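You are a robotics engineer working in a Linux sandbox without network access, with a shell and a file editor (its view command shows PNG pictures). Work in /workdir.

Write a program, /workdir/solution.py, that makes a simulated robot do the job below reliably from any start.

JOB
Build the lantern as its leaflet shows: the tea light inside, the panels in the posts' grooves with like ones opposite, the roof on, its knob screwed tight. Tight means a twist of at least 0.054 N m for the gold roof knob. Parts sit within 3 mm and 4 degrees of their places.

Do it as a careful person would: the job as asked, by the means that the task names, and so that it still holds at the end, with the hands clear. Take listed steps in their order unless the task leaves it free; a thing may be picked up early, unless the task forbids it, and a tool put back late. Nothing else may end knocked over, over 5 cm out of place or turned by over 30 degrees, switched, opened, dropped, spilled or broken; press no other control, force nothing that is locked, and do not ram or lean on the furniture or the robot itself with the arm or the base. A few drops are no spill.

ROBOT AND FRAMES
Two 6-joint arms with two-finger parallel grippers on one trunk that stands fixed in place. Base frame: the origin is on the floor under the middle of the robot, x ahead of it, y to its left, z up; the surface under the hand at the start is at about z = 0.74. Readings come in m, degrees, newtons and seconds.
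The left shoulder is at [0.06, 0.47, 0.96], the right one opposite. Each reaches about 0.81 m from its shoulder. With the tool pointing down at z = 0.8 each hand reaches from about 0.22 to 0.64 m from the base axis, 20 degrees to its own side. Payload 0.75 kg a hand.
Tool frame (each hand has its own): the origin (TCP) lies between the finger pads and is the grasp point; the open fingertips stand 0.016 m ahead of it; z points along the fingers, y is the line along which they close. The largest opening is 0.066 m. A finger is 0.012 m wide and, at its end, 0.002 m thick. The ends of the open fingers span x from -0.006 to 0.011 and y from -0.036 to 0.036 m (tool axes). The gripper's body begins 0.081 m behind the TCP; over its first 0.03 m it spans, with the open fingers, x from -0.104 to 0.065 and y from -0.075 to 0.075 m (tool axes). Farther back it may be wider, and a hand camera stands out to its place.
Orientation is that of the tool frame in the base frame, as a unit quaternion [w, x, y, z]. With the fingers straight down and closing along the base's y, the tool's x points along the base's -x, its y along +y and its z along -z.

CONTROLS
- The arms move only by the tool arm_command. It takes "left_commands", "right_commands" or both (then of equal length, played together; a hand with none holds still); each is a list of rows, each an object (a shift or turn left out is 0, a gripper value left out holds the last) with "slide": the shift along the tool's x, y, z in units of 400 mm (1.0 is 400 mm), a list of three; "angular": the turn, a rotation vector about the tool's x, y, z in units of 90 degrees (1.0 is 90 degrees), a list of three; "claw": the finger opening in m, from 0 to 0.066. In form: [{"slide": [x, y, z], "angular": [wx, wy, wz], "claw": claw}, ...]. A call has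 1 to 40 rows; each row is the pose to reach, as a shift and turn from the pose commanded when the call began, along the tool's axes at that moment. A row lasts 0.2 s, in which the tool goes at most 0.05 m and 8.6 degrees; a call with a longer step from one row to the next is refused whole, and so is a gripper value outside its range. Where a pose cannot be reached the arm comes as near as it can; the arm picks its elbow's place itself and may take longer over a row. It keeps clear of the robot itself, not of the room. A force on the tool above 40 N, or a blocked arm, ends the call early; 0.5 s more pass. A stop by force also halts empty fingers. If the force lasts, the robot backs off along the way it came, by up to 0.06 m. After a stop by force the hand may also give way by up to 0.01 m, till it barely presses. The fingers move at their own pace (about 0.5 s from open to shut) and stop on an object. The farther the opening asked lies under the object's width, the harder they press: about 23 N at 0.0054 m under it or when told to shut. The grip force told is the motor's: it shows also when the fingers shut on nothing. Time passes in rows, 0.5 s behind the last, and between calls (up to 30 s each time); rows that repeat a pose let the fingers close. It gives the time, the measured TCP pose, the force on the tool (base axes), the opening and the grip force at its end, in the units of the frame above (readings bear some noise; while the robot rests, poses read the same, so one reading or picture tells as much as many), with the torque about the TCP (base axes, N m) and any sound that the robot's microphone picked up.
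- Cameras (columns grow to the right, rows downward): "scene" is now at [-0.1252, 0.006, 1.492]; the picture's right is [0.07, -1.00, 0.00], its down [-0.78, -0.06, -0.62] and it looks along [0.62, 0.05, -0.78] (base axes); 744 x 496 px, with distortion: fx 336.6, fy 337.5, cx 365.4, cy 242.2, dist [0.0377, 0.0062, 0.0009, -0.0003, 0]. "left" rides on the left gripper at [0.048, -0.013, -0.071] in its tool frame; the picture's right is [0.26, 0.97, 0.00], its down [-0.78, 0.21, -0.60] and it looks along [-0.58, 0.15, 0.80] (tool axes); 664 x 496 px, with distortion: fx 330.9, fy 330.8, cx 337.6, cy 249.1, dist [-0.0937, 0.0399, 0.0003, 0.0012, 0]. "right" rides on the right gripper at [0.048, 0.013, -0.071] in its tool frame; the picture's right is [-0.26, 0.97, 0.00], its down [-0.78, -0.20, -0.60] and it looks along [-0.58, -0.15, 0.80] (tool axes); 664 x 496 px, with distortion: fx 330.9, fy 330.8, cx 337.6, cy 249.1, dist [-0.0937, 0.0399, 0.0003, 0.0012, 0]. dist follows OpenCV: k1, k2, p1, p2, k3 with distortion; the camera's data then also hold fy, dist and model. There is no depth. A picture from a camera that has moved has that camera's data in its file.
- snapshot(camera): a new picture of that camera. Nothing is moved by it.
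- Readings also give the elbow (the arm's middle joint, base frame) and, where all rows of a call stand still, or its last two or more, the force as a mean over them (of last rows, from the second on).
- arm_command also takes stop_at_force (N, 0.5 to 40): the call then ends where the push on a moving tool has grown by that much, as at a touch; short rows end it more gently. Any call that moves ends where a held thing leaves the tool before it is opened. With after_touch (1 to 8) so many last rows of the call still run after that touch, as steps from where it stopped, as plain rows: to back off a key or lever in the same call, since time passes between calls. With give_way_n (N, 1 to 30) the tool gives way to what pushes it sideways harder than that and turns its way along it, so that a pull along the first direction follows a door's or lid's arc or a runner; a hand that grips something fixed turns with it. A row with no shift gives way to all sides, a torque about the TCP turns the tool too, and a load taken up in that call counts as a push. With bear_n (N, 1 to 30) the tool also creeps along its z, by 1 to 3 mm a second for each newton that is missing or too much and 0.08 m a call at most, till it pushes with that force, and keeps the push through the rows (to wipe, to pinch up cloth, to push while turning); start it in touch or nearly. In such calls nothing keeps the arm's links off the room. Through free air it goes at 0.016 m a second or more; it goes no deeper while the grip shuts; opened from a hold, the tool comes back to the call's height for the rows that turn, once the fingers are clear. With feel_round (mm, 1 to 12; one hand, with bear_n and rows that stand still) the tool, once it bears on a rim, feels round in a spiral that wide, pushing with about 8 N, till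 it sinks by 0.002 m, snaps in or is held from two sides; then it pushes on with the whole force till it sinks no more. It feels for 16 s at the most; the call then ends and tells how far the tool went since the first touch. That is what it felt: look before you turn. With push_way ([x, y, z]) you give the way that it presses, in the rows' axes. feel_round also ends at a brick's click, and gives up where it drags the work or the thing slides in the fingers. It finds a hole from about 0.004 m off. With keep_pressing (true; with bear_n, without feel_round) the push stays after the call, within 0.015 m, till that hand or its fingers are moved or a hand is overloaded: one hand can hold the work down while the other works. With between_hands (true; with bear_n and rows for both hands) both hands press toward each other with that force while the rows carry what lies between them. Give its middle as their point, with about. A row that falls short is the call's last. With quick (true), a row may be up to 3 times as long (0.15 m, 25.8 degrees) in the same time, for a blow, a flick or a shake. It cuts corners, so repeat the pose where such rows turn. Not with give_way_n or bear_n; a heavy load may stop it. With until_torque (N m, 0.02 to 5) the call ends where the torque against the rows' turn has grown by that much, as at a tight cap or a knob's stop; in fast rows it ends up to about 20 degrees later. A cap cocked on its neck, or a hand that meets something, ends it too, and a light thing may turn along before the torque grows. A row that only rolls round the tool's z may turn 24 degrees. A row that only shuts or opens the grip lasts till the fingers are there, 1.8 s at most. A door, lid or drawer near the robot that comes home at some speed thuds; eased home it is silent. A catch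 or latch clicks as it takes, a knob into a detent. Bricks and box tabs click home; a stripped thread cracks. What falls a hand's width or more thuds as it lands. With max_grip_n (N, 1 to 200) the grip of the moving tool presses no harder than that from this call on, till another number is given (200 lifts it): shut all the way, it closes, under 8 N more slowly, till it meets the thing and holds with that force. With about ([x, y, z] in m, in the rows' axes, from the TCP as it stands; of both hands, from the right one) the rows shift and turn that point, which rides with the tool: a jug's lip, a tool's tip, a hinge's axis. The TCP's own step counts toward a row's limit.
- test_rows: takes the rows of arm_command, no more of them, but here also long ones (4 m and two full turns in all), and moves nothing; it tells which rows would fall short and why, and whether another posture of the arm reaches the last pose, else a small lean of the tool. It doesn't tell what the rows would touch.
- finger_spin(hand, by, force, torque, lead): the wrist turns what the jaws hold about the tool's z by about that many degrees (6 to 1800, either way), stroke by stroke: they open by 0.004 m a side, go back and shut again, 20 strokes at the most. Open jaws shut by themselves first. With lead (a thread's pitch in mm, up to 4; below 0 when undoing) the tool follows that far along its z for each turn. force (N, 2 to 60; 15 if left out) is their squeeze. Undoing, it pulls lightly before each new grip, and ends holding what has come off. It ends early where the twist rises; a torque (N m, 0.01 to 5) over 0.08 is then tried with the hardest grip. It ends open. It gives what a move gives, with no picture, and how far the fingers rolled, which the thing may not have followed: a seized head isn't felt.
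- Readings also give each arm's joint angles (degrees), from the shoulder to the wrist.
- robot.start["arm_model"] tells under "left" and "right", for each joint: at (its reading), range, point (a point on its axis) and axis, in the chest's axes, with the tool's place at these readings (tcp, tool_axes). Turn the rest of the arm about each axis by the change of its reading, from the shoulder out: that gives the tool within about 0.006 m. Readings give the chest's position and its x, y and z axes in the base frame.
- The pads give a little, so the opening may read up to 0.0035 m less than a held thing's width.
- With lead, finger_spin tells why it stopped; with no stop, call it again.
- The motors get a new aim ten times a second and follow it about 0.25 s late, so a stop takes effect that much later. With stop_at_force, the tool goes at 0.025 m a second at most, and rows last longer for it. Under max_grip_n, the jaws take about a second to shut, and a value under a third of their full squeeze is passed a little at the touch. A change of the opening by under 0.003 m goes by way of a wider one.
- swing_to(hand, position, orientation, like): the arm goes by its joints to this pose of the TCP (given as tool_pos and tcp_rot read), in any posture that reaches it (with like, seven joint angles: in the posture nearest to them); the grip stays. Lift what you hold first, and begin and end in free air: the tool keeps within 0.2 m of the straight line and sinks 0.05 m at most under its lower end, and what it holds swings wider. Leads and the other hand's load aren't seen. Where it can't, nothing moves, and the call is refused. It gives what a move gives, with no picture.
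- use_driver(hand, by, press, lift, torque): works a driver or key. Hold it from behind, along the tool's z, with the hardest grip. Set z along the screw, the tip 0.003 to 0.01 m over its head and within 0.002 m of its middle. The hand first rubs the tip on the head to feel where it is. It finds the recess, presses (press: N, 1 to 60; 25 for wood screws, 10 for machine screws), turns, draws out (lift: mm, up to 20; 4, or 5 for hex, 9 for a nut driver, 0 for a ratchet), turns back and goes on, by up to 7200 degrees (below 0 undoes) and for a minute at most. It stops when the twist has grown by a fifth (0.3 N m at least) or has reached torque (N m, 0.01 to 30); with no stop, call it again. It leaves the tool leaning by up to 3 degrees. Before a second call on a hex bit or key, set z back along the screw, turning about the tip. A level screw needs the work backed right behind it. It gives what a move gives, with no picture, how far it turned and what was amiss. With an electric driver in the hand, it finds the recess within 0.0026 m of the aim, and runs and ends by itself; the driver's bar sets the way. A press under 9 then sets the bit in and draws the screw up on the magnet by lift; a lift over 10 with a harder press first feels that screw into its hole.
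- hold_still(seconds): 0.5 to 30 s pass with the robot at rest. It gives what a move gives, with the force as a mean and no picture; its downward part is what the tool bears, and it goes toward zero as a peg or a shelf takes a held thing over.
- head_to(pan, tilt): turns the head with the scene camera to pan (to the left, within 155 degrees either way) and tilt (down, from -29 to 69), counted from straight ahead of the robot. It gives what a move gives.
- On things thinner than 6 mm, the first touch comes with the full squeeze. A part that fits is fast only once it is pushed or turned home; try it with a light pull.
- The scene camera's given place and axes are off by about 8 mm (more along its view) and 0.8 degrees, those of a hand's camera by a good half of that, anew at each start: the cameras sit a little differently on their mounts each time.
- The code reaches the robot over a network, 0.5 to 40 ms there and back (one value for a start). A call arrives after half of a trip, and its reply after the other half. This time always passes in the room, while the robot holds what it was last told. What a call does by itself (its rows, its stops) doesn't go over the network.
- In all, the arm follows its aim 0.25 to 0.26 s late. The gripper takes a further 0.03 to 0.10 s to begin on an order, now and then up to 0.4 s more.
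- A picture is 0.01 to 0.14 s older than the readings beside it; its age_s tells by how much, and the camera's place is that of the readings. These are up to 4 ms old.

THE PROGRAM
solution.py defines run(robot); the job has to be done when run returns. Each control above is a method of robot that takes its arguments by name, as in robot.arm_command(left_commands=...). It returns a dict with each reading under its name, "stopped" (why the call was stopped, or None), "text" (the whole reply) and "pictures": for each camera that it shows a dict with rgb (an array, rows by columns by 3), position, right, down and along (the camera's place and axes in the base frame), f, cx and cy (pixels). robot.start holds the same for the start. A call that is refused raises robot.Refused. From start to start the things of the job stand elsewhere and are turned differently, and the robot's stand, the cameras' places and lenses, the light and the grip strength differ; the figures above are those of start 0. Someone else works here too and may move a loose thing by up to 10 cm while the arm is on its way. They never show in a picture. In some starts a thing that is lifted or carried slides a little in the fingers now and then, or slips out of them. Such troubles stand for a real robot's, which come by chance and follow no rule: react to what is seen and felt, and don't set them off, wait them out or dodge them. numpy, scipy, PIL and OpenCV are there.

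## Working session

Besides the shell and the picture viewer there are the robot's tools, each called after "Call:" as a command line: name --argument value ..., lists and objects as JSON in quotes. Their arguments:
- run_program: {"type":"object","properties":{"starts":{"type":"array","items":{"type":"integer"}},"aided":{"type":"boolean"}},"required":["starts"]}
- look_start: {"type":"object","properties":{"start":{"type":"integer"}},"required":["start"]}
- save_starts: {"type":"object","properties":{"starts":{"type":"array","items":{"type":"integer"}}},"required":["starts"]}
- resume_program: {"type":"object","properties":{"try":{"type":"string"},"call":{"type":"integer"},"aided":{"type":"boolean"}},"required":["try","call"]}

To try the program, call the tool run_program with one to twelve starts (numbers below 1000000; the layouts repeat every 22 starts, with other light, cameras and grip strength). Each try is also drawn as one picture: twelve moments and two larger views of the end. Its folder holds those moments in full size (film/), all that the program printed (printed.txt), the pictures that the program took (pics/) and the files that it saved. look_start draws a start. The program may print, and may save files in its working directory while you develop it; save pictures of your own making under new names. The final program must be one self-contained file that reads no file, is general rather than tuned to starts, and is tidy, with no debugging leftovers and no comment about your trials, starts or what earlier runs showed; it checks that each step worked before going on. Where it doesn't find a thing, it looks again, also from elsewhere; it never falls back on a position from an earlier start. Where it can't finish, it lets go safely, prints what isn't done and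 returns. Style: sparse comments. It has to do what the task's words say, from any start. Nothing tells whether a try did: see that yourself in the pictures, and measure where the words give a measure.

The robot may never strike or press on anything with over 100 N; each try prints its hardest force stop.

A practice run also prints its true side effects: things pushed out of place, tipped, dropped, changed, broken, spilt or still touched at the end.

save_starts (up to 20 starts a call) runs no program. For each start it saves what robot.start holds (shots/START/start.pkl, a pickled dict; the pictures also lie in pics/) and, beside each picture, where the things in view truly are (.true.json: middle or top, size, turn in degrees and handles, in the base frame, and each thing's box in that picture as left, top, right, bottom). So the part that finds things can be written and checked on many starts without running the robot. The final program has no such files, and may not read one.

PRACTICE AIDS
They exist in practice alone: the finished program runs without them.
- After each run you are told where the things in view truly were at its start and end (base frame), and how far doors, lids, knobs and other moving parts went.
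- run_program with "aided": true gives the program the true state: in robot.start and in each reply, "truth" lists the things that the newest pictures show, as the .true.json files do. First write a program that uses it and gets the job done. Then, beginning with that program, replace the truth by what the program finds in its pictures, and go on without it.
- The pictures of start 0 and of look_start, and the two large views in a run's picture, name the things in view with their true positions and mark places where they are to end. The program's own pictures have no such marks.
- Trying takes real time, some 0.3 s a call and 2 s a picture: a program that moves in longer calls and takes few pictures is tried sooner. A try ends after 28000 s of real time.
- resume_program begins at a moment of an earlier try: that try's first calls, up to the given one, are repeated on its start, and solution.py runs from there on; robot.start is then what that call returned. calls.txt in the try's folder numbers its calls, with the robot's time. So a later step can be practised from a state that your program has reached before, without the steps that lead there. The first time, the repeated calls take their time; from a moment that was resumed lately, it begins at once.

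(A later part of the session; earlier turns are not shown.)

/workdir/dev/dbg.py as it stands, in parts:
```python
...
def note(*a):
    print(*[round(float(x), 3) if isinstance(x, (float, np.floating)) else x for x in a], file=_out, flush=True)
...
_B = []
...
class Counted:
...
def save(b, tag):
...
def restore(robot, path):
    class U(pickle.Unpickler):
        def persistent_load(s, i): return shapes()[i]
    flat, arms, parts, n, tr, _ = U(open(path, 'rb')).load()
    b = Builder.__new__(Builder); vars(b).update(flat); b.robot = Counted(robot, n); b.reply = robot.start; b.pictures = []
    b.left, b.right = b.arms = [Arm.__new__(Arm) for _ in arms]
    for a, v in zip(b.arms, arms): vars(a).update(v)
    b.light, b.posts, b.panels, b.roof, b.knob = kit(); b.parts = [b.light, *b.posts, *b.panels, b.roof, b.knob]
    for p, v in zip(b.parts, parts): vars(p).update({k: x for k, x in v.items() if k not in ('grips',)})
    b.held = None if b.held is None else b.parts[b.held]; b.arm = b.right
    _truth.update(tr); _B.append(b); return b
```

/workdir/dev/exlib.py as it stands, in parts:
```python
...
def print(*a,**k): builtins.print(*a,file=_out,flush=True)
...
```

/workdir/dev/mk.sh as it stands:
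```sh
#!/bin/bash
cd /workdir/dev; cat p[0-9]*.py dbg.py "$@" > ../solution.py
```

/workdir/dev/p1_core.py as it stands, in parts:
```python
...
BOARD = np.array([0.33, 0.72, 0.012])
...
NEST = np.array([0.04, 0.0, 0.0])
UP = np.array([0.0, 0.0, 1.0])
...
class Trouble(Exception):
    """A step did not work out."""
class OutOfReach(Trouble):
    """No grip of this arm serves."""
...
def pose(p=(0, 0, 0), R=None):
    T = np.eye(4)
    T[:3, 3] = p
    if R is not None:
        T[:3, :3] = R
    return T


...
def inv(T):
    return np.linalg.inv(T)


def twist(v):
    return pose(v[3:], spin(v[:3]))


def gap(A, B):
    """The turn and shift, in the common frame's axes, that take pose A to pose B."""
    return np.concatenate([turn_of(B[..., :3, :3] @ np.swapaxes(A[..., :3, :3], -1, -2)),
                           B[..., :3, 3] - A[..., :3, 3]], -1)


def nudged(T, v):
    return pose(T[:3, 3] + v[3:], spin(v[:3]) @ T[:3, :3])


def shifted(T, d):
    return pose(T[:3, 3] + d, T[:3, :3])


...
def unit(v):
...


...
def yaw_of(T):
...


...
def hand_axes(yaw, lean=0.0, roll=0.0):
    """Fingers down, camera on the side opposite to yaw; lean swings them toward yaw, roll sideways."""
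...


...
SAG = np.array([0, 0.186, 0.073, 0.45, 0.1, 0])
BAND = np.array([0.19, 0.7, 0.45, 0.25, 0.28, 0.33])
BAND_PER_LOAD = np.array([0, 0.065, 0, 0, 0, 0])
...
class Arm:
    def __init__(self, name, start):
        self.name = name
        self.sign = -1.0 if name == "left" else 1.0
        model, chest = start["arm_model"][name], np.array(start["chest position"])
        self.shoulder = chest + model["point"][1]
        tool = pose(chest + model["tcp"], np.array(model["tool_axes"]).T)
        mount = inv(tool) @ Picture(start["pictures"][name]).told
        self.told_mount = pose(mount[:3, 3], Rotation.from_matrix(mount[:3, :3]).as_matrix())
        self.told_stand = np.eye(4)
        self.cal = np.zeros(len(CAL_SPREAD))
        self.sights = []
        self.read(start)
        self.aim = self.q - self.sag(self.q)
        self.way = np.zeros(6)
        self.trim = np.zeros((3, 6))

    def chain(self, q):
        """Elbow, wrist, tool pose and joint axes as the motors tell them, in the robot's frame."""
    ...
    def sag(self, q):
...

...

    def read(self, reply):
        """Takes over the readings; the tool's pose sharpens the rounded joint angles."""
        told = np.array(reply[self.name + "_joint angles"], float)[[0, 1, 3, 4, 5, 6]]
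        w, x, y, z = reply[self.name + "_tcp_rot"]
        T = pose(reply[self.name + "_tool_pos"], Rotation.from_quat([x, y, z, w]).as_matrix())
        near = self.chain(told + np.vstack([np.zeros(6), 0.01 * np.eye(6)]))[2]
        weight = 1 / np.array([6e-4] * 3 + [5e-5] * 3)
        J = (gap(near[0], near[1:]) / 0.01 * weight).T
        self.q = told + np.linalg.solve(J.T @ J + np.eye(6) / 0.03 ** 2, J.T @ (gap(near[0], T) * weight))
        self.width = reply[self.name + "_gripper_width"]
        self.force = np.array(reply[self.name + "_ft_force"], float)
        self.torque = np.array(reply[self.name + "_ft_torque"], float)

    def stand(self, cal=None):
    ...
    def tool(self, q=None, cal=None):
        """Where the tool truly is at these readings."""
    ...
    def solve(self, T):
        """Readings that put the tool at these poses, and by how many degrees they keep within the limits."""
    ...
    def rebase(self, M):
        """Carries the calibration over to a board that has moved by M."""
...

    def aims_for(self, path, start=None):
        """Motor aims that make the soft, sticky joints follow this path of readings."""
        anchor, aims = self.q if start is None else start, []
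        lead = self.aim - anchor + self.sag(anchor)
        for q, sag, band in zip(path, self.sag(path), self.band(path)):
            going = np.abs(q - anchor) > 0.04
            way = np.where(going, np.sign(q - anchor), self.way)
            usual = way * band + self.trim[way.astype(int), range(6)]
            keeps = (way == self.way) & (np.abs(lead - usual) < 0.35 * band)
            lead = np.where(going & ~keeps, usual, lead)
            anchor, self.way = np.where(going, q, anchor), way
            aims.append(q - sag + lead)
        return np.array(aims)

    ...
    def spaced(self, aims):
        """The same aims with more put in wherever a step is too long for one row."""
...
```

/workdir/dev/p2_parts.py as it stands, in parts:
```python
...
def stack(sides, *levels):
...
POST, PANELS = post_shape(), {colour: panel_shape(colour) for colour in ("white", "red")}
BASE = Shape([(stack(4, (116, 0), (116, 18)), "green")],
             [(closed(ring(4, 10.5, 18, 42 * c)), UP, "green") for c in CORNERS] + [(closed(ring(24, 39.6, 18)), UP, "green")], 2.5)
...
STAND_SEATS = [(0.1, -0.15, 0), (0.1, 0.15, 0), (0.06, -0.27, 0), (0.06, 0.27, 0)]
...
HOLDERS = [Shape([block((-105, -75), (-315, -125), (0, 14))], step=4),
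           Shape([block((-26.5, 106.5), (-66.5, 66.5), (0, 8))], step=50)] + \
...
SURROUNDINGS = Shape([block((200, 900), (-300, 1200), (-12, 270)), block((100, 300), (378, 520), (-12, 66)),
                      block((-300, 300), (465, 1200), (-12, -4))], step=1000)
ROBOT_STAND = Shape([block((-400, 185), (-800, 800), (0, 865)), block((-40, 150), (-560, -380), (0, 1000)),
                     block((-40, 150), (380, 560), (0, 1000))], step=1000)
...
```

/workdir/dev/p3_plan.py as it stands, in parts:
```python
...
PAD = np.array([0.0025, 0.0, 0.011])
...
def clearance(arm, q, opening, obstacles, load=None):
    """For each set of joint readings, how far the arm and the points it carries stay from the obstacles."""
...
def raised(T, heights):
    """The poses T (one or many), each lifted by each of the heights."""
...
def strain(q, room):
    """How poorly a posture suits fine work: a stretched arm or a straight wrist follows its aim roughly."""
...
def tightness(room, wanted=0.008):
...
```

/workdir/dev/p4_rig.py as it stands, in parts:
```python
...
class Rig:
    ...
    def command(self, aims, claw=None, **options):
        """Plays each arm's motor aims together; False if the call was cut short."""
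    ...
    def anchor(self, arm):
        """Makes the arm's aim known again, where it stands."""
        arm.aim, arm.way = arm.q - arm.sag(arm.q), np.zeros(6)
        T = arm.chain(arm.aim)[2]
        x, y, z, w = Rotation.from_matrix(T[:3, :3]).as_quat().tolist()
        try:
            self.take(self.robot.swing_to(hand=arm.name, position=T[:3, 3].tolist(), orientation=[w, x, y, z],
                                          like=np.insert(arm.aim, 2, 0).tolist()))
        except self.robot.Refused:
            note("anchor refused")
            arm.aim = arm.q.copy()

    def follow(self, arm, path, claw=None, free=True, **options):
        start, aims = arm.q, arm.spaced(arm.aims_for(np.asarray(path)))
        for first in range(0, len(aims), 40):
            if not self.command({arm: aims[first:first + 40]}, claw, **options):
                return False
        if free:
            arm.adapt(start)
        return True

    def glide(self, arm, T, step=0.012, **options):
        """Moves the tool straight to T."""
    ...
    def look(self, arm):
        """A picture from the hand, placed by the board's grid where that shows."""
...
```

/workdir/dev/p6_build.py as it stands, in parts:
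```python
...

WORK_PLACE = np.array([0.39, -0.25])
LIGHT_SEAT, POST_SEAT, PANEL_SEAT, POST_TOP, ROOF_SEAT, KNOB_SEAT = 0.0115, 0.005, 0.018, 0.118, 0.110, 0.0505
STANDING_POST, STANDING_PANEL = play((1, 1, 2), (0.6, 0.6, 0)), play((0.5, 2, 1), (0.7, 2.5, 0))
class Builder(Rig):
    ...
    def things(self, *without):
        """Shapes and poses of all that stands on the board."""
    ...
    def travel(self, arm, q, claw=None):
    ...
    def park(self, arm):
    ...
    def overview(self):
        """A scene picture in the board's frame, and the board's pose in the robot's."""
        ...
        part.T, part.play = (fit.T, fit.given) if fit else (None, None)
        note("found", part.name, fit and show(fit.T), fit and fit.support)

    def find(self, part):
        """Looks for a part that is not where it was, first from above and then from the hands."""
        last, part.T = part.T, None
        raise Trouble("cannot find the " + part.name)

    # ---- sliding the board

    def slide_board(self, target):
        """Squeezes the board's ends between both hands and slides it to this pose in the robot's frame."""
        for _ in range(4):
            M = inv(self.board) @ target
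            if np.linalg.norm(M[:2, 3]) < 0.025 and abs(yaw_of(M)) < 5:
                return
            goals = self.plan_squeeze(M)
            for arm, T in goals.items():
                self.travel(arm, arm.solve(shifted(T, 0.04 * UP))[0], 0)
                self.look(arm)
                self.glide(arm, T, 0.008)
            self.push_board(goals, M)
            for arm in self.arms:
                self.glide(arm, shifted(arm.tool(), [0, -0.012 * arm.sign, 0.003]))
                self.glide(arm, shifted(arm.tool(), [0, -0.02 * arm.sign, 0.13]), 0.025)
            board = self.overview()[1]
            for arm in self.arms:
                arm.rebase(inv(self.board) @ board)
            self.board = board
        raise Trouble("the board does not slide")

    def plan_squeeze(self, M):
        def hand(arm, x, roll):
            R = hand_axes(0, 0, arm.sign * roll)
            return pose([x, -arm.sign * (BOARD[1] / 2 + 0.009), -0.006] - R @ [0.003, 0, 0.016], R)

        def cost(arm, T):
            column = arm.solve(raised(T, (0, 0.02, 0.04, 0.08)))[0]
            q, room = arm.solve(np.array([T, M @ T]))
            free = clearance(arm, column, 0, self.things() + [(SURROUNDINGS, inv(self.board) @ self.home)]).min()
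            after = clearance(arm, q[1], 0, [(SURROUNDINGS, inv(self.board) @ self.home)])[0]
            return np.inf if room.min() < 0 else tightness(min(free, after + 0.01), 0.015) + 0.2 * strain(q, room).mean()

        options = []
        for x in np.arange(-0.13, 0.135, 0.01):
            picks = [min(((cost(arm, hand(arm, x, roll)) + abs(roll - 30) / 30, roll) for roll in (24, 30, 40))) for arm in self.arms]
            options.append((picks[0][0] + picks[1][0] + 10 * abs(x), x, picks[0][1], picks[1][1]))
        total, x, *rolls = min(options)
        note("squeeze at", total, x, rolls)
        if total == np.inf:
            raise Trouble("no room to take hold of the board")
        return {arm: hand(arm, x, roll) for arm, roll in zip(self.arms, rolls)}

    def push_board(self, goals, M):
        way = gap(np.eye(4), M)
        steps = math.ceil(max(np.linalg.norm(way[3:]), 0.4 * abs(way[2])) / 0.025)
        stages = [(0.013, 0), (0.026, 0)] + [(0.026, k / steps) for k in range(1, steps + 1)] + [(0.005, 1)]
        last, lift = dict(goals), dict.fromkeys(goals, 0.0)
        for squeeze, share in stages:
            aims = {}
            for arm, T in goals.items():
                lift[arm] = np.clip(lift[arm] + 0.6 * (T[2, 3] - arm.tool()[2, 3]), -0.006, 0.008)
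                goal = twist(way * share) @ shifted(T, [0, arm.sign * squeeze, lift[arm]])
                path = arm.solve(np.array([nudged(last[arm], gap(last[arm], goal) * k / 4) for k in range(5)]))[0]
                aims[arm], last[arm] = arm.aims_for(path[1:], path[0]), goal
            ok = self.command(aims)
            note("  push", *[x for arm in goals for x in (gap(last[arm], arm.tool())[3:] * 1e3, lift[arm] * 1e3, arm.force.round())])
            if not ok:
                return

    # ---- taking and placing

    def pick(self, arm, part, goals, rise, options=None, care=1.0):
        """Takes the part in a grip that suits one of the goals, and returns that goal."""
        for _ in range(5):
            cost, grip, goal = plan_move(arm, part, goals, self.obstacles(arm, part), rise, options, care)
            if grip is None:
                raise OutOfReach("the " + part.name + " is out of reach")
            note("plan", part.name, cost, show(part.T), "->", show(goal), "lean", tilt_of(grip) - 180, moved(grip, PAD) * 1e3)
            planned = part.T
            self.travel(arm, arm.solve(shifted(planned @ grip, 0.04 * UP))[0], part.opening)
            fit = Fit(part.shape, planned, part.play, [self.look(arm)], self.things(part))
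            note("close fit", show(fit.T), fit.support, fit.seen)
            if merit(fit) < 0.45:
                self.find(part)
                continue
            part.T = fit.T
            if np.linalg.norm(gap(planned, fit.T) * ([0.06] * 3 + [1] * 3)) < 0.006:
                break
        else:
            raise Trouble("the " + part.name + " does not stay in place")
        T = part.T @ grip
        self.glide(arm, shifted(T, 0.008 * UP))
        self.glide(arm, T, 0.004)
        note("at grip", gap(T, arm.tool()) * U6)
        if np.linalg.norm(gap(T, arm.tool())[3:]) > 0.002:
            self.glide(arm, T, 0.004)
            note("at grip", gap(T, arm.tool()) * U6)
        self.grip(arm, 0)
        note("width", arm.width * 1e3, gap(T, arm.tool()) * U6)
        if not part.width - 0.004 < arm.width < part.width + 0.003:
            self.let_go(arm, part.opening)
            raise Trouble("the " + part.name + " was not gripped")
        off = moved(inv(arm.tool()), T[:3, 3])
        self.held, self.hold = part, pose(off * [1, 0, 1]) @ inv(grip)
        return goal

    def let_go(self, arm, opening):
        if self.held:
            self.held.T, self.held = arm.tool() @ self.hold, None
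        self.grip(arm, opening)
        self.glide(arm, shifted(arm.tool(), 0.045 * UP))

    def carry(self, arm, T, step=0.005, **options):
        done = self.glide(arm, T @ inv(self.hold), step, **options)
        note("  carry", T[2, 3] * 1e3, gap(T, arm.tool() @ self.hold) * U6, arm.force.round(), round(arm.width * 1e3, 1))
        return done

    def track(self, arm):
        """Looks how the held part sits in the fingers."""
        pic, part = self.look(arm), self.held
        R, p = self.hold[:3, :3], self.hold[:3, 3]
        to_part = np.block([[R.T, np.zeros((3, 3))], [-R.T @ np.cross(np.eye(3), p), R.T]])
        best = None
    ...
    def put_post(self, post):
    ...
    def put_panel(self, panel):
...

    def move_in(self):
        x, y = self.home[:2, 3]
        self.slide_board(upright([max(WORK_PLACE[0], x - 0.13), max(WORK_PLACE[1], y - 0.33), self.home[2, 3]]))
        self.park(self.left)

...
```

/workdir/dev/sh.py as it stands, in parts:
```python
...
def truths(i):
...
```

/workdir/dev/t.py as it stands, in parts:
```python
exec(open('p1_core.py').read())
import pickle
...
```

```bash
cd /workdir/dev; python3 - <<'E'
import re
s=open('p1_core.py').read()
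s=s.replace("""BAND = np.array([0.19, 0.7""","""COMPLIANCE = np.array([0.33, 0.19, 0.2, 0.8, 0.28, 2.0])
BAND = np.array([0.19, 0.7""")
s=s.replace("""        self.way = np.zeros(6)
        self.trim""","""        self.way, self.push = np.zeros(6), np.zeros(3)
        self.trim""")
s=s.replace("""    def read(self, reply):""","""    def give(self, q, force):
        \"\"\"How far the joints yield when the tool pushes with this force.\"\"\"
        elbow, wrist, T, axes = self.chain(q)
        force = force @ self.stand()[:3, :3]
        return COMPLIANCE * np.stack([(a * np.cross(T[..., :3, 3] - p, force)).sum(-1) for a, p in
                                      zip(axes, (self.shoulder, self.shoulder, elbow, wrist, wrist, wrist))], -1)

    def read(self, reply):""")
s=s.replace("""    def aims_for(self, path, start=None):
        \"\"\"Motor aims that make the soft, sticky joints follow this path of readings.\"\"\"
        anchor, aims = self.q if start is None else start, []
        lead = self.aim - anchor + self.sag(anchor)
""","""    def aims_for(self, path, start=None, push=(0, 0, 0)):
        \"\"\"Motor aims that make the soft, sticky joints follow this path of readings while the push changes to this one.\"\"\"
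        anchor, aims = self.q if start is None else start, []
        lead = self.aim - anchor + self.sag(anchor) - self.give(anchor, self.push)
        pushes = np.linspace(self.push, push, len(path) + 1)[1:]
        self.push = pushes[-1]
""")
s=s.replace("""            aims.append(q - sag + lead)
        return np.array(aims)""","""            aims.append(q - sag + lead)
        return np.array(aims) + self.give(path, pushes)""")
open('p1_core.py','w').write(s)

s=open('p4_rig.py').read()
s=s.replace("arm.aim, arm.way = arm.q - arm.sag(arm.q), np.zeros(6)","arm.aim, arm.way, arm.push = arm.q - arm.sag(arm.q), np.zeros(6), np.zeros(3)")
s=s.replace("""    def follow(self, arm, path, claw=None, free=True, **options):
        start, aims = arm.q, arm.spaced(arm.aims_for(np.asarray(path)))""","""    def follow(self, arm, path, claw=None, free=True, push=(0, 0, 0), **options):
        start, aims = arm.q, arm.spaced(arm.aims_for(np.asarray(path), push=push))""")
open('p4_rig.py','w').write(s)

s=open('p6_build.py').read()
a=s.index("    # ---- sliding the board"); b=s.index("    # ---- taking and placing")
s=s[:a]+'''    # ---- sliding the board

    def move_in(self):
        """Slides the board to where the right arm reaches everything with a well bent elbow."""
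        target = np.maximum(WORK_PLACE, self.home[:2, 3] - [0.13, 0.33])
        for _ in range(5):
            dx, dy = target - self.board[:2, 3]
            if dy < -0.04:
                self.squeeze_board(pose((np.clip(dx, -0.03, 0), dy, 0)))
            elif dx < -0.025:
                self.park(self.left)
                self.hook_board(dx)
            else:
                return self.park(self.left)
        raise Trouble("the board does not slide")

    def move_back(self):
        for _ in range(4):
            M = inv(self.board) @ shifted(self.home, [-0.012, -0.012, 0])
            if np.linalg.norm(M[:2, 3]) < 0.016 and abs(yaw_of(M)) < 4:
                return
            try:
                self.carry_board(M)
            except OutOfReach:
                self.squeeze_board(M)
        raise Trouble("the board is not back in its place")

    def hold_cost(self, arm, T, M, opening, things):
        """How poorly this tool pose serves for moving the board by M."""
        fixed = [(SURROUNDINGS, inv(self.board) @ self.home), (ROBOT_STAND, arm.stand())]
        q, room = arm.solve(np.array([T, M @ T]))
        if room.min() < 0:
            return np.inf
        free = min(clearance(arm, arm.solve(raised(T, (0, 0.02, 0.04, 0.08)))[0], opening, things + fixed).min(),
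                   clearance(arm, q[1], opening, fixed)[0] + 0.01)
        return tightness(free, 0.015) + 0.2 * strain(q, room).mean()

    def best_hold(self, arm, tips, M, opening, things):
        """The cost and the tool pose of the best of these places for the fingertips."""
        poses = [T @ pose((-PAD[0], 0, -0.016)) for T in tips]
        costs = [self.hold_cost(arm, T, M, opening, things) + 0.03 * k for k, T in enumerate(poses)]
        return min(costs), poses[np.argmin(costs)]

    def squeeze_board(self, M):
        """Slides the board sideways between the closed fingers of both hands."""
        def holds(x):
            return [self.best_hold(arm, [pose((x, -arm.sign * (BOARD[1] / 2 + 0.009), -0.0055), hand_axes(0, 0, arm.sign * roll))
                                         for roll in (30, 24, 40)], M, 0, self.things()) for arm in self.arms]

        options = [(holds(x), x) for x in np.arange(-0.13, 0.135, 0.01)]
        best, x = min(options, key=lambda o: o[0][0][0] + o[0][1][0] + 10 * abs(o[1]))
        note("squeeze at", x, best[0][0], best[1][0])
        self.drag_board(M, 0, 0, {arm: (cost, T, np.array([0, arm.sign * 0.008, 0]),
                                        np.array([0, arm.sign * (6 + BOARD_DRAG * (arm.sign * M[1, 3] > 0)), 0]))
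                                  for arm, (cost, T) in zip(self.arms, best)})

    def hook_board(self, dx):
        """Pulls the board closer with one finger in the base's recess."""
        M, opening = pose((dx, 0, 0)), 0.052
        tips = [pose((NEST[0] - 0.011 - opening / 2, 0, LIGHT_SEAT), hand_axes(yaw, lean))
                for lean in (0, 5, -5) for yaw in (90, 270)]
        cost, T = self.best_hold(self.right, tips, M, opening, self.things(BASE)[len(HOLDERS):])
        self.drag_board(M, opening, opening, {self.right: (cost, T, np.array([-0.007, 0, 0]), np.array([-BOARD_DRAG - 2, 0, -5]))})

    def carry_board(self, M):
        """Slides the board by two empty panel stands."""
        holds = {}
        for arm in self.arms:
            tips = [pose((x, y, 0.006), hand_axes(yaw, lean)) for x, y, _ in STAND_SEATS[::-1] if y * arm.sign < 0
                    for lean in (0, 20, -20) for yaw in (90, 270)]
            cost, T = self.best_hold(arm, tips, M, 0.04, self.things()[len(HOLDERS):])
            holds[arm] = cost, T, np.zeros(3), unit(M[:3, 3]) * BOARD_DRAG / 2
        self.drag_board(M, 0.04, 0, holds)

    def drag_board(self, M, opening, claw, holds):
        """Each hand comes down at its pose, shifts into touch and pushes while the board moves by M."""
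        if any(cost == np.inf for cost, *_ in holds.values()):
            raise OutOfReach("no room to take hold of the board")
        for arm, (_, T, _, _) in holds.items():
            self.travel(arm, arm.solve(shifted(T, 0.04 * UP))[0], opening)
            self.look(arm)
            self.glide(arm, shifted(T, 0.006 * UP))
            self.glide(arm, T, 0.004)
        way = gap(np.eye(4), M)
        steps = math.ceil(max(np.linalg.norm(way[3:]), 0.4 * abs(way[2])) / 0.03)
        last, lift = {arm: T for arm, (_, T, _, _) in holds.items()}, dict.fromkeys(holds, 0.0)
        for effort, share in [(0, 0), (0.7, 0)] + [(1, k / steps) for k in range(1, steps + 1)] + [(0, 1)]:
            aims = {}
            for arm, (_, T, touch, push) in holds.items():
                lift[arm] = np.clip(lift[arm] + 0.5 * (T[2, 3] - arm.tool()[2, 3]), -0.005, 0.005)
                goal = twist(way * share) @ shifted(T, touch + lift[arm] * UP)
                path = arm.solve(np.array([nudged(last[arm], gap(last[arm], goal) * k / 4) for k in range(5)]))[0]
                aims[arm], last[arm] = arm.aims_for(path[1:], path[0], effort * push), goal
            ok = self.command(aims, claw)
            note("  push", *[x for arm in holds for x in (gap(last[arm], arm.tool())[3:] * 1e3 + UP * lift[arm] * 1e3, lift[arm] * 1e3, arm.force.round(), arm.width * 1e3)])
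            if not ok:
                break
        if claw != opening:
            self.command({arm: [arm.aim] for arm in holds}, opening)
        for arm, (_, _, touch, _) in holds.items():
            self.glide(arm, shifted(arm.tool(), 0.004 * UP - touch))
            self.glide(arm, shifted(arm.tool(), 0.12 * UP), 0.025)
        board = self.overview()[1]
        for arm in self.arms:
            arm.rebase(inv(self.board) @ board)
        self.board = board

'''+s[b:]
s=s[:s.index("    def move_in(self):\n        x, y")].rstrip()+"\n"
s=s.replace("WORK_PLACE = np.array([0.39, -0.25])","WORK_PLACE = np.array([0.39, -0.25])\nBOARD_DRAG = 10.0")
open('p6_build.py','w').write(s)
s=open('dbg.py').read()
s=s.replace("    for a, v in zip(b.arms, arms): vars(a).update(v)","    for a, v in zip(b.arms, arms): a.push = np.zeros(3); vars(a).update(v)")
open('dbg.py','w').write(s)
E
cat > e11.py <<'E'


def run(robot):
    if RESUME: b = restore(robot, '/workdir/runs/%s/state_%s.pkl' % RESUME)
    else: b = Builder(Counted(robot)); _B.append(b)
    steps = [('survey', b.survey), ('in', b.move_in), ('light', b.put_light)] + [('post%d' % k, lambda p=p: b.put_post(p)) for k, p in enumerate(b.posts)] \
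        + [('panel%d' % k, lambda k=k: b.put_panel(sorted(b.panels, key=lambda p: p.shape is PANELS['red'])[k])) for k in range(4)] + [('roof', b.put_roof), ('back', b.move_back)]
    names = [n for n, _ in steps]
    for name, step in steps[names.index(RESUME[1]) + 1 if RESUME else 0:]:
        step(); save(b, name)
E
cat > rs.sh <<'E'
#!/bin/bash
# rs.sh RUN TAG [file]
cd /workdir/dev
if [ -n "$1" ] && [ "$1" != - ]; then echo "RESUME = ('$1', '$2')" > /tmp/rs.py; grep "=== state $2 " ../runs/$1/out.txt; else echo "RESUME = None" > /tmp/rs.py; fi
./mk.sh /tmp/rs.py ${3:-e11.py}
E
chmod +x rs.sh; ./rs.sh 018_start0 survey
```

```text
=== state survey call 23 t 53.2
```

Call:
resume_program --try "018_start0" --call 23 --aided true

```text
start 0: the program crashed; ended at 305 s after 167 calls; force stops 2, the hardest at 40 N; side effects: lantern panel0 is still touched; picture: runs/021_start0/film.png
truly, at the start (base frame, m): battery tea light middle [0.46, -0.081, 0.771], turned 3.0 degrees; grooved corner post middle [0.41, -0.125, 0.809], turned 0.0 degrees; grooved corner post middle [0.41, -0.175, 0.809], turned 0.0 degrees; grooved corner post middle [0.41, -0.225, 0.809], turned 90.0 degrees; grooved corner post middle [0.41, -0.275, 0.809], turned -90.0 degrees; white snowflake panel middle [0.599, 0.17, 0.8], turned -90.0 degrees; red star panel middle [0.559, -0.25, 0.8], turned -90.0 degrees; white snowflake panel middle [0.599, -0.13, 0.8], turned -90.0 degrees; red star panel middle [0.559, 0.29, 0.8], turned -90.0 degrees; lantern roof middle [0.403, 0.241, 0.781], turned -149.0 degrees; gold roof knob middle [0.356, 0.063, 0.767], turned -175.0 degrees; blue project board middle [0.5, 0.02, 0.754], turned -90.0 degrees; lantern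 base middle [0.54, 0.02, 0.761], turned -90.0 degrees
truly, at the end (base frame, m): grooved corner post middle [0.383, -0.287, 0.812], turned 180.0 degrees; grooved corner post middle [0.383, -0.203, 0.812], turned 90.0 degrees; grooved corner post middle [0.467, -0.287, 0.813], turned -90.0 degrees; grooved corner post middle [0.466, -0.203, 0.813], turned 1.0 degrees; white snowflake panel middle [0.482, -0.091, 0.8], turned -90.0 degrees; red star panel middle [0.444, -0.505, 0.799], turned -90.0 degrees; white snowflake panel middle [0.383, -0.245, 0.817], turned -90.0 degrees; red star panel middle [0.441, 0.026, 0.799], turned -90.0 degrees; lantern roof middle [0.309, -0.023, 0.78], turned -152.0 degrees; gold roof knob middle [0.245, -0.199, 0.765], turned -177.0 degrees; lantern base middle [0.425, -0.245, 0.76], turned -90.0 degrees; blue project board middle [0.386, -0.245, 0.753], turned -90.0 degrees; red mailer right front ear middle [0.375, 0.595, 0.741], turned to -0.0 degrees (shut 90.0, open 0.0); red mailer front wall middle [0.374, 0.71, 0.741], turned to 0.0 degrees (shut 90.0, open 0.0); red mailer right wall top middle [0.46, 0.554, 0.741], turned to 0.0 degrees (shut 90.0, open 0.0); red mailer right outer wall middle [0.46, 0.587, 0.741], turned to -0.0 degrees (shut 90.0, open 0.0)
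truly, parts that move: red mailer right front ear turns from 90 (shut) to 0 (open) degrees: -0 at the start, -0 to -0 on the way, -0 at the end; red mailer front wall turns from 90 (shut) to 0 (open) degrees: 0 at the start, 0 to 0 on the way, 0 at the end; red mailer right wall top turns from 90 (shut) to 0 (open) degrees: 0 at the start, 0 to 0 on the way, 0 at the end; red mailer right outer wall turns from 90 (shut) to 0 (open) degrees: -0 at the start, -0 to -0 on the way, -0 at the end; red mailer right inner wall turns from 90 (shut) to 0 (open) degrees: 0 at the start, 0 to 0 on the way, 0 at the end
Traceback (most recent call last):
  File "solution.py", line 1491, in run
    step(); save(b, name)
    ~~~~^^
  File "solution.py", line 1488, in <lambda>
    + [('panel%d' % k, lambda k=k: b.put_panel(sorted(b.panels, key=lambda p: p.shape is PANELS['red'])[k])) for k in range(4)] + [('roof', b.put_roof), ('back', b.move_back)]
                                   ~~~~~~~~~~~^^^^^^^^^^^^^^^^^^^^^^^^^^^^^^^^^^^^^^^^^^^^^^^^^^^^^^^^^^^^^
  File "solution.py", line 1412, in put_panel
    self.fit_part(panel, [T for goal in self.vacant(goals) for T in panel.turns(goal)], POST_TOP - PANEL_SEAT,
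    ~~~~~~~~~~~~~^^^^^^^^^^^^^^^^^^^^^^^^^^^^^^^^^^^^^^^^^^^^^^^^^^^^^^^^^^^^^^^^^^^^^^^^^^^^^^^^^^^^^^^^^^^^^
  File "solution.py", line 1397, in fit_part
    T = self.insert(arm, goal, mouth, self.base_in)
  File "solution.py", line 1357, in insert
    self.travel(arm, arm.solve(shifted(anchor(None) @ goal, (mouth + 0.014) * UP) @ inv(self.hold))[0])
    ~~~~~~~~~~~^^^^^^^^^^^^^^^^^^^^^^^^^^^^^^^^^^^^^^^^^^^^^^^^^^^^^^^^^^^^^^^^^^^^^^^^^^^^^^^^^^^^^^^^
  File "solution.py", line 1118, in travel
    path = plan_path(arm, q, max(arm.width, claw or 0), self.obstacles(arm), load)
  File "solution.py", line 862, in plan_path
    raise Trouble("no free way for the arm")
<run_path>.Trouble: no free way for the arm
```

```bash
cd /workdir/dev; cat ../runs/021_start0/out.txt | grep -v "^  pic" | cut -c1-200
```

```text
squeeze at -0.0 0.32 0.309
look left miss [-0.14  0.21 -0.11  0.58 -0.99  0.79]
look right miss [-0.02  0.02 -0.1   0.81  0.77  1.43]
  push [-1.2   0.47 -0.68] 0.851 [ 5.  0. -4.] 0.0 [ 0.36 -0.4  -1.42] 0.141 [-3. -1.  2.] 0.1
  push [-1.38 -0.34 -0.02] 1.192 [ 5. 10. -6.] 0.0 [ 0.74 -0.45  1.13] 0.852 [ 3. -3. -5.] 0.1
  push [ 2.04 10.82  0.63] 1.204 [ 10.  20. -12.] 0.0 [-2.19  5.66  0.55] 0.286 [ 7.  1. -5.] 0.1
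  push [1.97 3.4  2.28] 0.889 [ 7. 13. -4.] 0.0 [-2.74  3.25 -0.36] 0.012 [ 4. -4. -3.] 0.1
  push [ 4.15 11.63 -0.5 ] -0.252 [-6. 20.  1.] 0.0 [-0.84  4.74  0.88] 0.19 [-1.  0. -4.] 0.1
  push [ 5.5  11.06 -1.8 ] -0.001 [-5. 20.  0.] 0.0 [-2.52  5.57 -2.5 ] -0.251 [-6.  3.  2.] 0.1
  push [ 6.   11.06 -0.71] 0.9 [-6. 23.  2.] 0.0 [-2.02  6.56 -0.15] 0.999 [-6.  1.  2.] 0.1
  push [ 7.48 12.66 -1.12] 1.253 [-6. 24.  3.] 0.0 [-1.36  5.67  1.07] 1.074 [-6.  4.  3.] 0.1
  push [ 1.8   2.6  -0.61] 1.812 [-11.  21.   4.] 0.0 [-2.31  1.29  0.07] 0.54 [-7.  1.  2.] 0.1
cut short stopped in row 4 (left hand): the force on the tool passed its limit at 40 N (the readings are from after the stop); the commanded pose is now the measured one ['time_s: 83.0', "left joints 
  push [ 6.65 19.76  0.11] 2.118 [-0.  0. -1.] 0.0 [-0.05 16.5  -1.72] 0.507 [-0.  1. -0.] 0.1
board 0.52 0.593 405.274 [ 0.5  -0.2   0.76] 1.245 0.652
squeeze at -0.0 0.34 0.339
look left miss [-0.05  0.08 -0.07  1.99 -1.77 -0.06]
look right miss [ 0.12  0.06 -0.08  0.21 -1.23 -0.27]
  push [-0.17  0.52 -0.19] 0.207 [-7.  4.  3.] 0.0 [ 1.16  0.01 -0.4 ] -0.401 [ 8. -5. -4.] 0.1
  push [ 0.14 -0.71 -0.28] 0.299 [-10.  16.   5.] 0.0 [ 0.63 -0.26  0.78] -0.204 [ 1. -5. -4.] 0.1
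  push [8.38 6.75 1.94] 0.441 [ 9. 14. -5.] 0.0 [ 0.61  6.92 -0.45] -0.595 [ 8. -4. -4.] 0.1
  push [5.78 3.96 1.23] -0.529 [ 2. 15.  3.] 0.0 [0.27 3.79 0.5 ] -0.373 [ 6. -5. -4.] 0.1
  push [ 3.46  3.6  -0.47] -1.143 [1. 4. 2.] 0.0 [-2.28  0.87  0.8 ] -0.623 [ 3. -2. -3.] 0.1
board 0.523 0.606 409.07 [ 0.49 -0.24  0.76] 2.094 0.607
look right miss [-0.05  0.    0.04  0.66 -0.75  0.43]
  push [ 0.15 -0.93  0.45] -0.214 [ 8.  3. -2.] 52.5
  push [-2.08  0.17  0.58] -0.437 [ 8.  1. -1.] 54.1
  push [11.69  0.3  16.6 ] -0.725 [26.  5.  8.] 55.7
  push [21.93  1.5  29.11] -5.0 [22. -0. 28.] 55.5
cut short stopped in row 4 (right hand): the force on the tool passed its limit at 40 N (the readings are from after the stop); the commanded pose is now the measured one ['time_s: 127.4', "right join
  push [28.55 -1.02 20.29] -5.0 [ 2.  1. -0.] 55.5
board 0.512 0.605 394.486 [ 0.49 -0.24  0.76] 2.109 0.515
look right miss [-0.    0.02  0.06 -0.42  0.46  0.63]
  push [3.24 0.42 3.27] -1.726 [11.  5. -0.] 52.3
  push [2.9  0.62 2.6 ] -3.361 [ 8. -0. 17.] 52.7
  push [5.29 0.32 0.86] -4.662 [21.  4. -0.] 55.2
  push [ 7.42 -0.54  1.39] -5.0 [25.  4.  0.] 55.6
  push [6.08 0.07 0.32] -5.0 [23.  4.  1.] 55.1
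  push [ 1.14  2.49 -0.45] -5.0 [18.  5.  3.] 53.9
  push [ 1.59  1.73 -0.04] -4.774 [ 8.  3. -4.] 53.1
board 0.55 0.695 291.722 [ 0.39 -0.25  0.76] 0.031 1.009
=== state in call 94 t 147.0
plan tea light 2.071 [ -40.04 -101.      0.      0.      0.  ] -> [  40.     0.    11.5 -120.     0. ] lean -10.0 [ 0.   0.  16.5]
look right miss [ 0.01  0.73 -0.27 -0.27  0.47  0.52]
close fit [-34.92 -90.64   0.     0.     0.  ] 0.98 136.265
plan tea light 2.07 [-34.92 -90.64   0.     0.     0.  ] -> [  40.     0.    11.5 -120.     0. ] lean -10.0 [ 0.   0.  16.5]
look right miss [-0.08  0.15  0.07  0.3  -0.05 -0.23]
close fit [-34.91 -90.61   0.     0.     0.  ] 0.976 141.261
at grip [-0.11  0.27 -0.24  0.64  0.07 -0.4 ]
width 36.2 [-0.13 -0.19 -0.33  2.71 -0.37 -0.59]
look right miss [-0.2   0.49 -0.    0.55  0.    0.08]
    TRUE light(0 0 z32 y-116 t0) 
held fit [-0.61  0.61  0.52  0.05  0.16 -0.96] 0.769 125.101
base fit [39.25  0.33  0.   -0.03  0.  ] 0.957 153.0
  carry 22.0 [-0.23  0.56 -0.14 -2.34 -0.54 -1.95] [0. 2. 2.] 36.2
  carry 10.0 [ 0.17 -0.06 -0.46  0.68  0.25  2.08] [-2. -0.  7.] 36.2
look right miss [-0.01  0.27  0.07  1.07  0.19 -0.79]
    TRUE light(1 0 z11 y-116 t1) 
check tea light [ 0.02 -0.27  0.    0.73  0.15  0.15] 0.848 107.266
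=== state light call 109 t 178.2
plan post 1.836 [ -90.15 -145.04    1.     -0.16    0.05] -> [ -2.77 -41.64   5.   179.97   0.  ] lean -10.0 [ 0.  0. 88.]
look right miss [ 0.39  0.19  0.02  0.56 -0.91  1.4 ]
close fit [ -90.07 -145.23    1.      0.56    0.45] 0.606 140.867
at grip [-0.06  0.17  0.01  0.47  0.09  0.23]
width 15.3 [-0.07  0.11  0.05  0.43 -0.1   0.04]
look right miss [-0.02  0.26  0.01 -0.04  0.09  0.29]
    TRUE post(-42 -42 z32 y179 t1) 
held fit [-1.14  0.93  0.88  1.    1.99  0.13] 0.708 210.893
base fit [39.35  0.5   0.   -0.06  0.  ] 0.904 164.055
  carry 22.0 [ 0.   -0.1  -0.1   0.57  1.08  0.16] [1. 1. 3.] 15.3
  carry 10.0 [ 0.89 -0.7  -0.44  2.81  4.33  6.66] [ 1.  1. 18.] 15.5
  carry 30.0 [-0.08  0.11  0.04  0.35 -0.93 -0.89] [-1. -0. -5.] 15.4
look right miss [-0.04  0.17  0.03  0.77  0.1   0.06]
    TRUE post(-42 -44 z28 y-179 t2) 
held fit [-0.11  2.14 -0.05  3.16  0.1  -1.31] 0.704 220.067
base fit [39.51  0.58  0.   -0.08  0.  ] 0.873 159.342
  carry 22.0 [-0.15  0.05 -0.08  0.03  0.01 -0.76] [1. 1. 3.] 15.4
  carry 10.0 [-0.1  -0.02  0.05 -0.29 -0.45  0.55] [2. 1. 3.] 15.4
  carry 3.0 [ 0.01 -0.07 -0.03  0.04  0.19  1.73] [ 0. -1.  8.] 15.4
look right miss [ 0.02  0.15  0.05  0.51 -0.21 -0.22]
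    TRUE post(-42 -42 z3 y-179 t1) 
check post [-0.03 -0.16 -0.22  0.23  0.17 -0.4 ] 0.909 150.01
=== state post0 call 126 t 203.9
plan post 1.845 [ -89.77 -194.97    1.     -0.15    0.1 ] -> [-2.43 42.64  5.   89.92  0.  ] lean -10.0 [ 0.  0. 88.]
look right miss [ 0.37  0.07  0.1   0.33 -0.33  1.05]
close fit [ -90.   -195.04    1.      0.31    0.23] 0.656 142.276
at grip [-0.04  0.29  0.02 -1.6  -0.1  -1.12]
width 15.2 [-0.13  0.35  0.01 -1.69 -0.31 -1.43]
look right miss [ 0.06  0.33 -0.03  0.91 -0.52  0.71]
    TRUE post(-44 44 z32 y90 t1) 
held fit [-1.11  0.42  0.85  0.93  1.7   0.55] 0.831 206.061
base fit [39.54  0.41  0.   -0.11  0.  ] 0.892 131.126
  carry 22.0 [ 0.22 -0.01  0.11 -1.16  1.22 -1.3 ] [2. 1. 3.] 15.1
  carry 10.0 [ 0.19 -0.01 -0.01  0.01  0.25 -0.87] [-1.  0.  2.] 15.1
  carry 3.0 [0.01 0.04 0.08 0.03 0.35 2.05] [-0.  0.  7.] 15.1
look right miss [ 0.04  0.2   0.02  0.97  0.08 -0.22]
    TRUE light(1 -0 z11 y-117 t1) post(-43 -41 z3 y-180 t1) post(-41 43 z3 y90 t1) 
check post [-0.15 -0.25  0.13 -0.04 -0.8   0.77] 0.924 161.504
=== state post1 call 139 t 226.6
plan post 1.864 [ -90.04 -245.02    1.     90.14    0.05] -> [ 81.46 -41.67   5.   -90.11   0.  ] lean -15.0 [ 0.  0. 88.]
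look right miss [-0.35  0.07 -0.08 -0.01  1.96  0.17]
close fit [ -90.23 -244.89    1.     90.43    0.2 ] 0.753 158.39
at grip [ 0.18 -0.1  -0.06  0.04  0.38  0.22]
width 15.2 [ 0.21 -0.14 -0.04  0.14  0.2  -0.06]
look right miss [-0.03  0.2   0.07 -0.03 -0.15 -0.02]
    TRUE post(40 -41 z33 y-90 t0) 
held fit [-1.02  0.19  0.35  0.38  1.69  0.29] 0.763 225.705
base fit [39.63 -0.08  0.    0.22  0.  ] 0.866 88.838
  carry 22.0 [-0.01  0.06  0.1  -0.13  0.13 -1.57] [2. 1. 3.] 15.2
  carry 10.0 [-0.04 -0.08  0.26 -0.62  0.13  0.9 ] [3. 0. 3.] 15.2
  carry 3.0 [ 0.26  0.09 -0.06 -0.41  0.55  2.01] [0. 0. 6.] 15.2
look right miss [ 0.04  0.08  0.09  0.84  0.25 -0.71]
    TRUE post(41 -42 z4 y-90 t1) 
check post [-0.02 -0.24 -0.03  0.05  0.12  0.19] 0.895 154.278
=== state post2 call 152 t 249.1
plan post 1.953 [ -90.21 -294.91    1.    -89.28    0.16] -> [81.47 42.08  5.    0.22  0.  ] lean -15.0 [ 0.  0. 88.]
look right miss [-0.47  0.06 -0.04  0.42  2.14  0.39]
close fit [ -89.92 -294.8     1.    -89.92    0.12] 0.799 237.867
at grip [ 0.13  0.2   0.06 -0.35  0.51 -0.26]
width 15.2 [ 0.15  0.14  0.1  -0.16  0.68 -0.62]
look right miss [-0.05  0.1  -0.04  0.38  0.13  0.36]
    TRUE post(45 43 z32 y0 t2) 
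held fit [-1.05 -0.88  0.03 -1.54  1.5   0.26] 0.877 341.432
base fit [39.53 -0.06  0.    0.18  0.  ] 0.961 77.0
  carry 22.0 [ 0.13 -0.21  0.06  1.56  0.02  1.21] [-6. -5. -0.] 15.3
  carry 10.0 [ 0.33 -0.86  0.2   3.44  2.21  5.7 ] [2. 2. 3.] 15.2
  carry 30.0 [ 0.19  0.22  0.02  0.48 -0.07 -1.05] [-0. -0. -4.] 15.2
look right miss [ 0.03  0.04 -0.02 -0.21 -0.04 -0.55]
    TRUE post(-42 42 z3 y91 t1) post(42 -41 z4 y-89 t1) post(42 42 z28 y1 t1) 
held fit [ 1.08  0.17 -0.24  0.42 -1.78  0.31] 0.879 341.407
base fit [39.43 -0.42  0.    0.02  0.  ] 0.97 73.0
  carry 22.0 [ 0.25  0.03 -0.11  0.59  0.4   0.25] [2. 1. 1.] 15.2
  carry 10.0 [ 0.4  -0.36 -0.23  1.41  0.56  0.5 ] [2. 2. 4.] 15.2
  carry 3.0 [ 0.09 -0.42  0.1   0.95  0.1   1.82] [0. 1. 7.] 15.2
look right miss [-0.07  0.2  -0.08  0.84  0.53 -0.04]
    TRUE post(-42 42 z3 y90 t1) post(42 -42 z4 y-90 t1) post(41 42 z4 y1 t1) 
check post [-0.22 -0.37 -0.13  0.3  -0.4   0.27] 0.893 221.769
=== state post3 call 170 t 279.0
plan panel 1.826 [ 100.3  -150.09    0.     -0.11    1.45] -> [-2.57 -0.44 18.    0.02  0.  ] lean -10.0 [ 0.  0. 84.]
look right miss [ 0.08  0.13  0.01 -0.35 -0.65 -0.17]
close fit [ 100.55 -141.37    0.01   -0.39    3.16] 0.962 121.823
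plan panel 1.827 [ 100.55 -141.37    0.01   -0.39    3.16] -> [-2.57 -0.44 18.    0.02  0.  ] lean -10.0 [ 0.  0. 84.]
look right miss [ 0.07  0.1   0.04  0.18 -0.21 -0.47]
close fit [ 100.68 -141.19    0.01   -0.38    3.28] 0.942 110.468
at grip [ 0.07 -0.03  0.05 -0.32 -0.19 -1.  ]
width 1.5 [ 0.05  0.09  0.09 -0.77 -0.56 -1.96]
look right miss [ 0.3   0.2   0.14  1.81 -1.59  0.22]
    TRUE panel(-43 0 z129 y-90 t1) 
held fit [ 0.3  -0.69 -0.17 -0.84 -0.37  0.9 ] 0.843 134.894
base fit [39.41 -1.    0.    0.    0.  ] 0.948 91.0
  carry 122.0 [ 0.14 -0.15  0.09  0.71  0.49 -1.39] [1. 1. 3.] 1.5
  carry 110.0 [ 0.06 -0.2   0.07 -0.6   1.2   0.41] [2. 0. 3.] 1.5
  carry 16.0 [0.28 0.02 0.09 1.3  1.48 1.46] [0. 0. 6.] 1.5
look right miss [ 0.1   0.31  0.13  1.22 -0.59 -0.11]
    TRUE post(-42 -42 z3 y180 t1) panel(-42 0 z17 y-90 t1) 
check panel [ 0.01 -0.15 -0.08 -0.04 -0.   -0.06] 1.0 42.0
=== state panel0 call 185 t 299.8
plan panel 2.134 [100.41 150.16   0.     0.03   1.39] -> [81.41 -0.99 18.    0.    0.  ] lean -20.0 [ 0.  0. 78.]
look right miss [-0.13  0.17 -0.06  0.94  0.29  0.12]
close fit [100.42 153.07   0.    -0.24   4.09] 0.984 111.413
at grip [ 0.13  0.08  0.1  -0.15  0.24 -0.11]
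width 1.2 [ 0.02  0.01 -0.26  0.3  -0.23 -0.43]
```

```bash
cd /workdir/dev; cat t_plan.py; cat > t.py <<'E'
exec(open('sh.py').read())
for i in range(22):
    b=board(i); s=''
    for t in truths(i):
        if any(k in t['name'] for k in ('feeder','label','leaflet','tape','roll')) and np.array(t['centre'])[1]-b[1]<0.6:
            s+='%s %s %s y%s | '%(t['name'], ((np.array(t['centre'])-b)*1e3).round(), (np.array(t['size'])*1e3).round(), t['yaw'])
    if i<6: print(i,b,s)
for i in range(22):
    b=board(i); print(i, b[:2].round(2), [(t['name'].split()[-1], *((np.array(t['centre'])-b)*1e3).round()[:2].tolist(), t['yaw'], t['tilt']) for t in truths(i) if any(k in t['name'] for k in ('light','roof'))])
E
python3 t.py
```

```text
exec(open('sh.py').read())
import time
np.set_printoptions(precision=1)
def describe(arm,part,r):
    c,H,G=r
    if H is None: return '%s: none'%part.name
    qp,rp=arm.solve(part.T@H); qg,rg=arm.solve(G@H)
    return '%-9s cost %.1f lean %3.0f yaw %4.0f spot %s pick el %3.0f put %s'%(part.name,c,-np.degrees(np.arcsin((G@H)[2,0])),np.degrees(np.arctan2(-(G@H)[1,0],-(G@H)[0,0])),moved(H,PAD)*1e3,qp[2],qg)
if __name__=='__main__':
  for B in ([0.43,-0.18],[0.43,-0.25],[0.43,-0.31]):
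    print(B); t0=time.time()
    a=Arm('right',start(0)); a.told_stand=pose([-B[0]+0.04,-B[1],-0.752])
    light,posts,panels,roof,knob=kit(); parts=posts+panels
    fixed=[(s,np.eye(4)) for s in [PLATE,TABLE]+HOLDERS]+[(BASE,pose(NEST)),(ROBOT_STAND,a.told_stand)]
    def obs(p): return fixed+[(o.shape,o.T) for o in parts if o is not p]
    for p,yaw,k in zip(posts,(0,0,90,-90),(0,2,1,3)):
        p.T=upright(p.T[:3,3],yaw); G=upright(NEST+np.r_[CORNERS[k]*0.042,0.005],90*k)
        r=plan_move(a,p,[G],obs(p),0.03); print(describe(a,p,r)); p.T=G
    for p,(c,yaw) in zip(panels,(((1,0),0),((-1,0),0),((0,1),90),((0,-1),90))):
        G=[upright(NEST+np.r_[np.array(c)*0.042,0.019],yaw+f) for f in (0,180)]
        r=plan_move(a,p,G,obs(p),0.11); print(describe(a,p,r)); p.T=G[0]
    n=0;out=[]
    for i in range(22):
        t=[t for t in truths(i) if 'lantern roof' in t['name']][0]; c=np.array(t['centre'])-board(i); roof.T=upright([c[0],c[1],0],t['yaw'])
        r=plan_move(a,roof,[upright(NEST+[0,0,0.11],y) for y in (0,90,180,270)],obs(roof),0.025); out.append(r[0])
    print('roof',np.array(out),time.time()-t0)
0 [0.5  0.02 0.75] 
1 [0.4  0.02 0.75] lantern leaflet [ 323. -107.  121.] [420. 193. 265.] y-95.0 | 
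2 [ 0.45 -0.03  0.75] address label [126. 440.  63.] [60. 85.  0.] y-90.0 | 
3 [ 0.45 -0.03  0.75] 
4 [0.55 0.02 0.75] 
5 [ 0.45 -0.03  0.75] 
0 [0.5  0.02] [('light', -40.0, -101.0, 3.0, 0), ('roof', -97.0, 221.0, -149.0, 0), ('knob', -144.0, 43.0, -175.0, 0)]
1 [0.4  0.02] [('light', 26.0, 202.0, 3.0, 0), ('roof', -66.0, 210.0, -87.0, 0), ('knob', 158.0, 110.0, -53.0, 0)]
2 [ 0.45 -0.03] [('light', 157.0, 237.0, 91.0, 0), ('roof', -72.0, 318.0, -132.0, 0), ('knob', -78.0, 153.0, -35.0, 0)]
3 [ 0.45 -0.03] [('light', -140.0, 77.0, -52.0, 0), ('roof', -46.0, 278.0, 79.0, 0), ('knob', 164.0, -53.0, -60.0, 0)]
4 [0.55 0.02] [('light', -180.0, -137.0, 124.0, 28), ('roof', -36.0, 321.0, 93.0, 0), ('knob', 99.0, -240.0, -120.0, 0)]
5 [ 0.45 -0.03] [('light', -5.0, 177.0, 145.0, 0), ('roof', -72.0, 323.0, -40.0, 0), ('knob', -9.0, -114.0, -36.0, 0)]
6 [ 0.5  -0.03] [('light', -181.0, 224.0, 52.0, 27), ('roof', -35.0, 259.0, 114.0, 0), ('knob', -131.0, 155.0, -68.0, 0)]
7 [0.45 0.07] [('light', 13.0, 109.0, 41.0, 0), ('roof', -114.0, 300.0, 54.0, 0), ('knob', 153.0, 95.0, 135.0, 0)]
8 [0.5  0.02] [('light', -182.0, -102.0, -173.0, 26), ('roof', -109.0, 221.0, 175.0, 0), ('knob', 6.0, 117.0, 137.0, 0)]
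9 [0.45 0.07] [('light', -62.0, 17.0, -37.0, 0), ('roof', -120.0, 257.0, -77.0, 0), ('knob', -14.0, -203.0, -48.0, 0)]
10 [ 0.55 -0.03] [('light', 124.0, 339.0, -52.0, 0), ('roof', -21.0, 229.0, -168.0, 0), ('knob', -186.0, 27.0, -175.0, 0)]
11 [0.4  0.02] [('light', 7.0, 113.0, -171.0, 0), ('roof', -46.0, 252.0, 34.0, 0), ('knob', 23.0, -199.0, 21.0, 0)]
12 [ 0.5  -0.13] [('light', 37.0, -108.0, -143.0, 0), ('roof', -123.0, 15.0, 141.0, 0), ('knob', -153.0, -120.0, 151.0, 0)]
13 [ 0.5  -0.08] [('light', -48.0, 224.0, 34.0, 0), ('roof', -68.0, 342.0, -28.0, 0), ('knob', -18.0, -123.0, 159.0, 0)]
14 [0.5  0.02] [('light', -145.0, 299.0, -77.0, 0), ('roof', -26.0, 258.0, -105.0, 0), ('knob', -162.0, -288.0, -111.0, 0)]
15 [0.45 0.02] [('light', 118.0, 255.0, -128.0, 0), ('roof', -129.0, 334.0, -176.0, 7), ('knob', -32.0, -262.0, -53.0, 0)]
16 [0.45 0.02] [('light', -115.0, -35.0, -89.0, 0), ('roof', -113.0, 327.0, 48.0, 0)]
17 [ 0.45 -0.03] [('light', -25.0, 129.0, -102.0, 0), ('roof', -120.0, 291.0, -79.0, 0), ('knob', 15.0, -340.0, 176.0, 0)]
18 [ 0.5  -0.03] [('light', -108.0, 60.0, 93.0, 0), ('roof', -138.0, 319.0, -90.0, 6), ('knob', -11.0, 186.0, -71.0, 0)]
19 [ 0.4  -0.08] [('light', -72.0, 84.0, -46.0, 0), ('roof', -25.0, 210.0, 162.0, 0), ('knob', 7.0, -125.0, 93.0, 0)]
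20 [ 0.5  -0.13] [('light', 45.0, -108.0, 97.0, 0), ('roof', -64.0, 342.0, 115.0, 0), ('knob', 11.0, -289.0, -143.0, 0)]
21 [0.4  0.07] [('light', 120.0, 329.0, -64.0, 0), ('roof', -24.0, 307.0, 100.0, 0), ('knob', 109.0, -301.0, -104.0, 0)]
```

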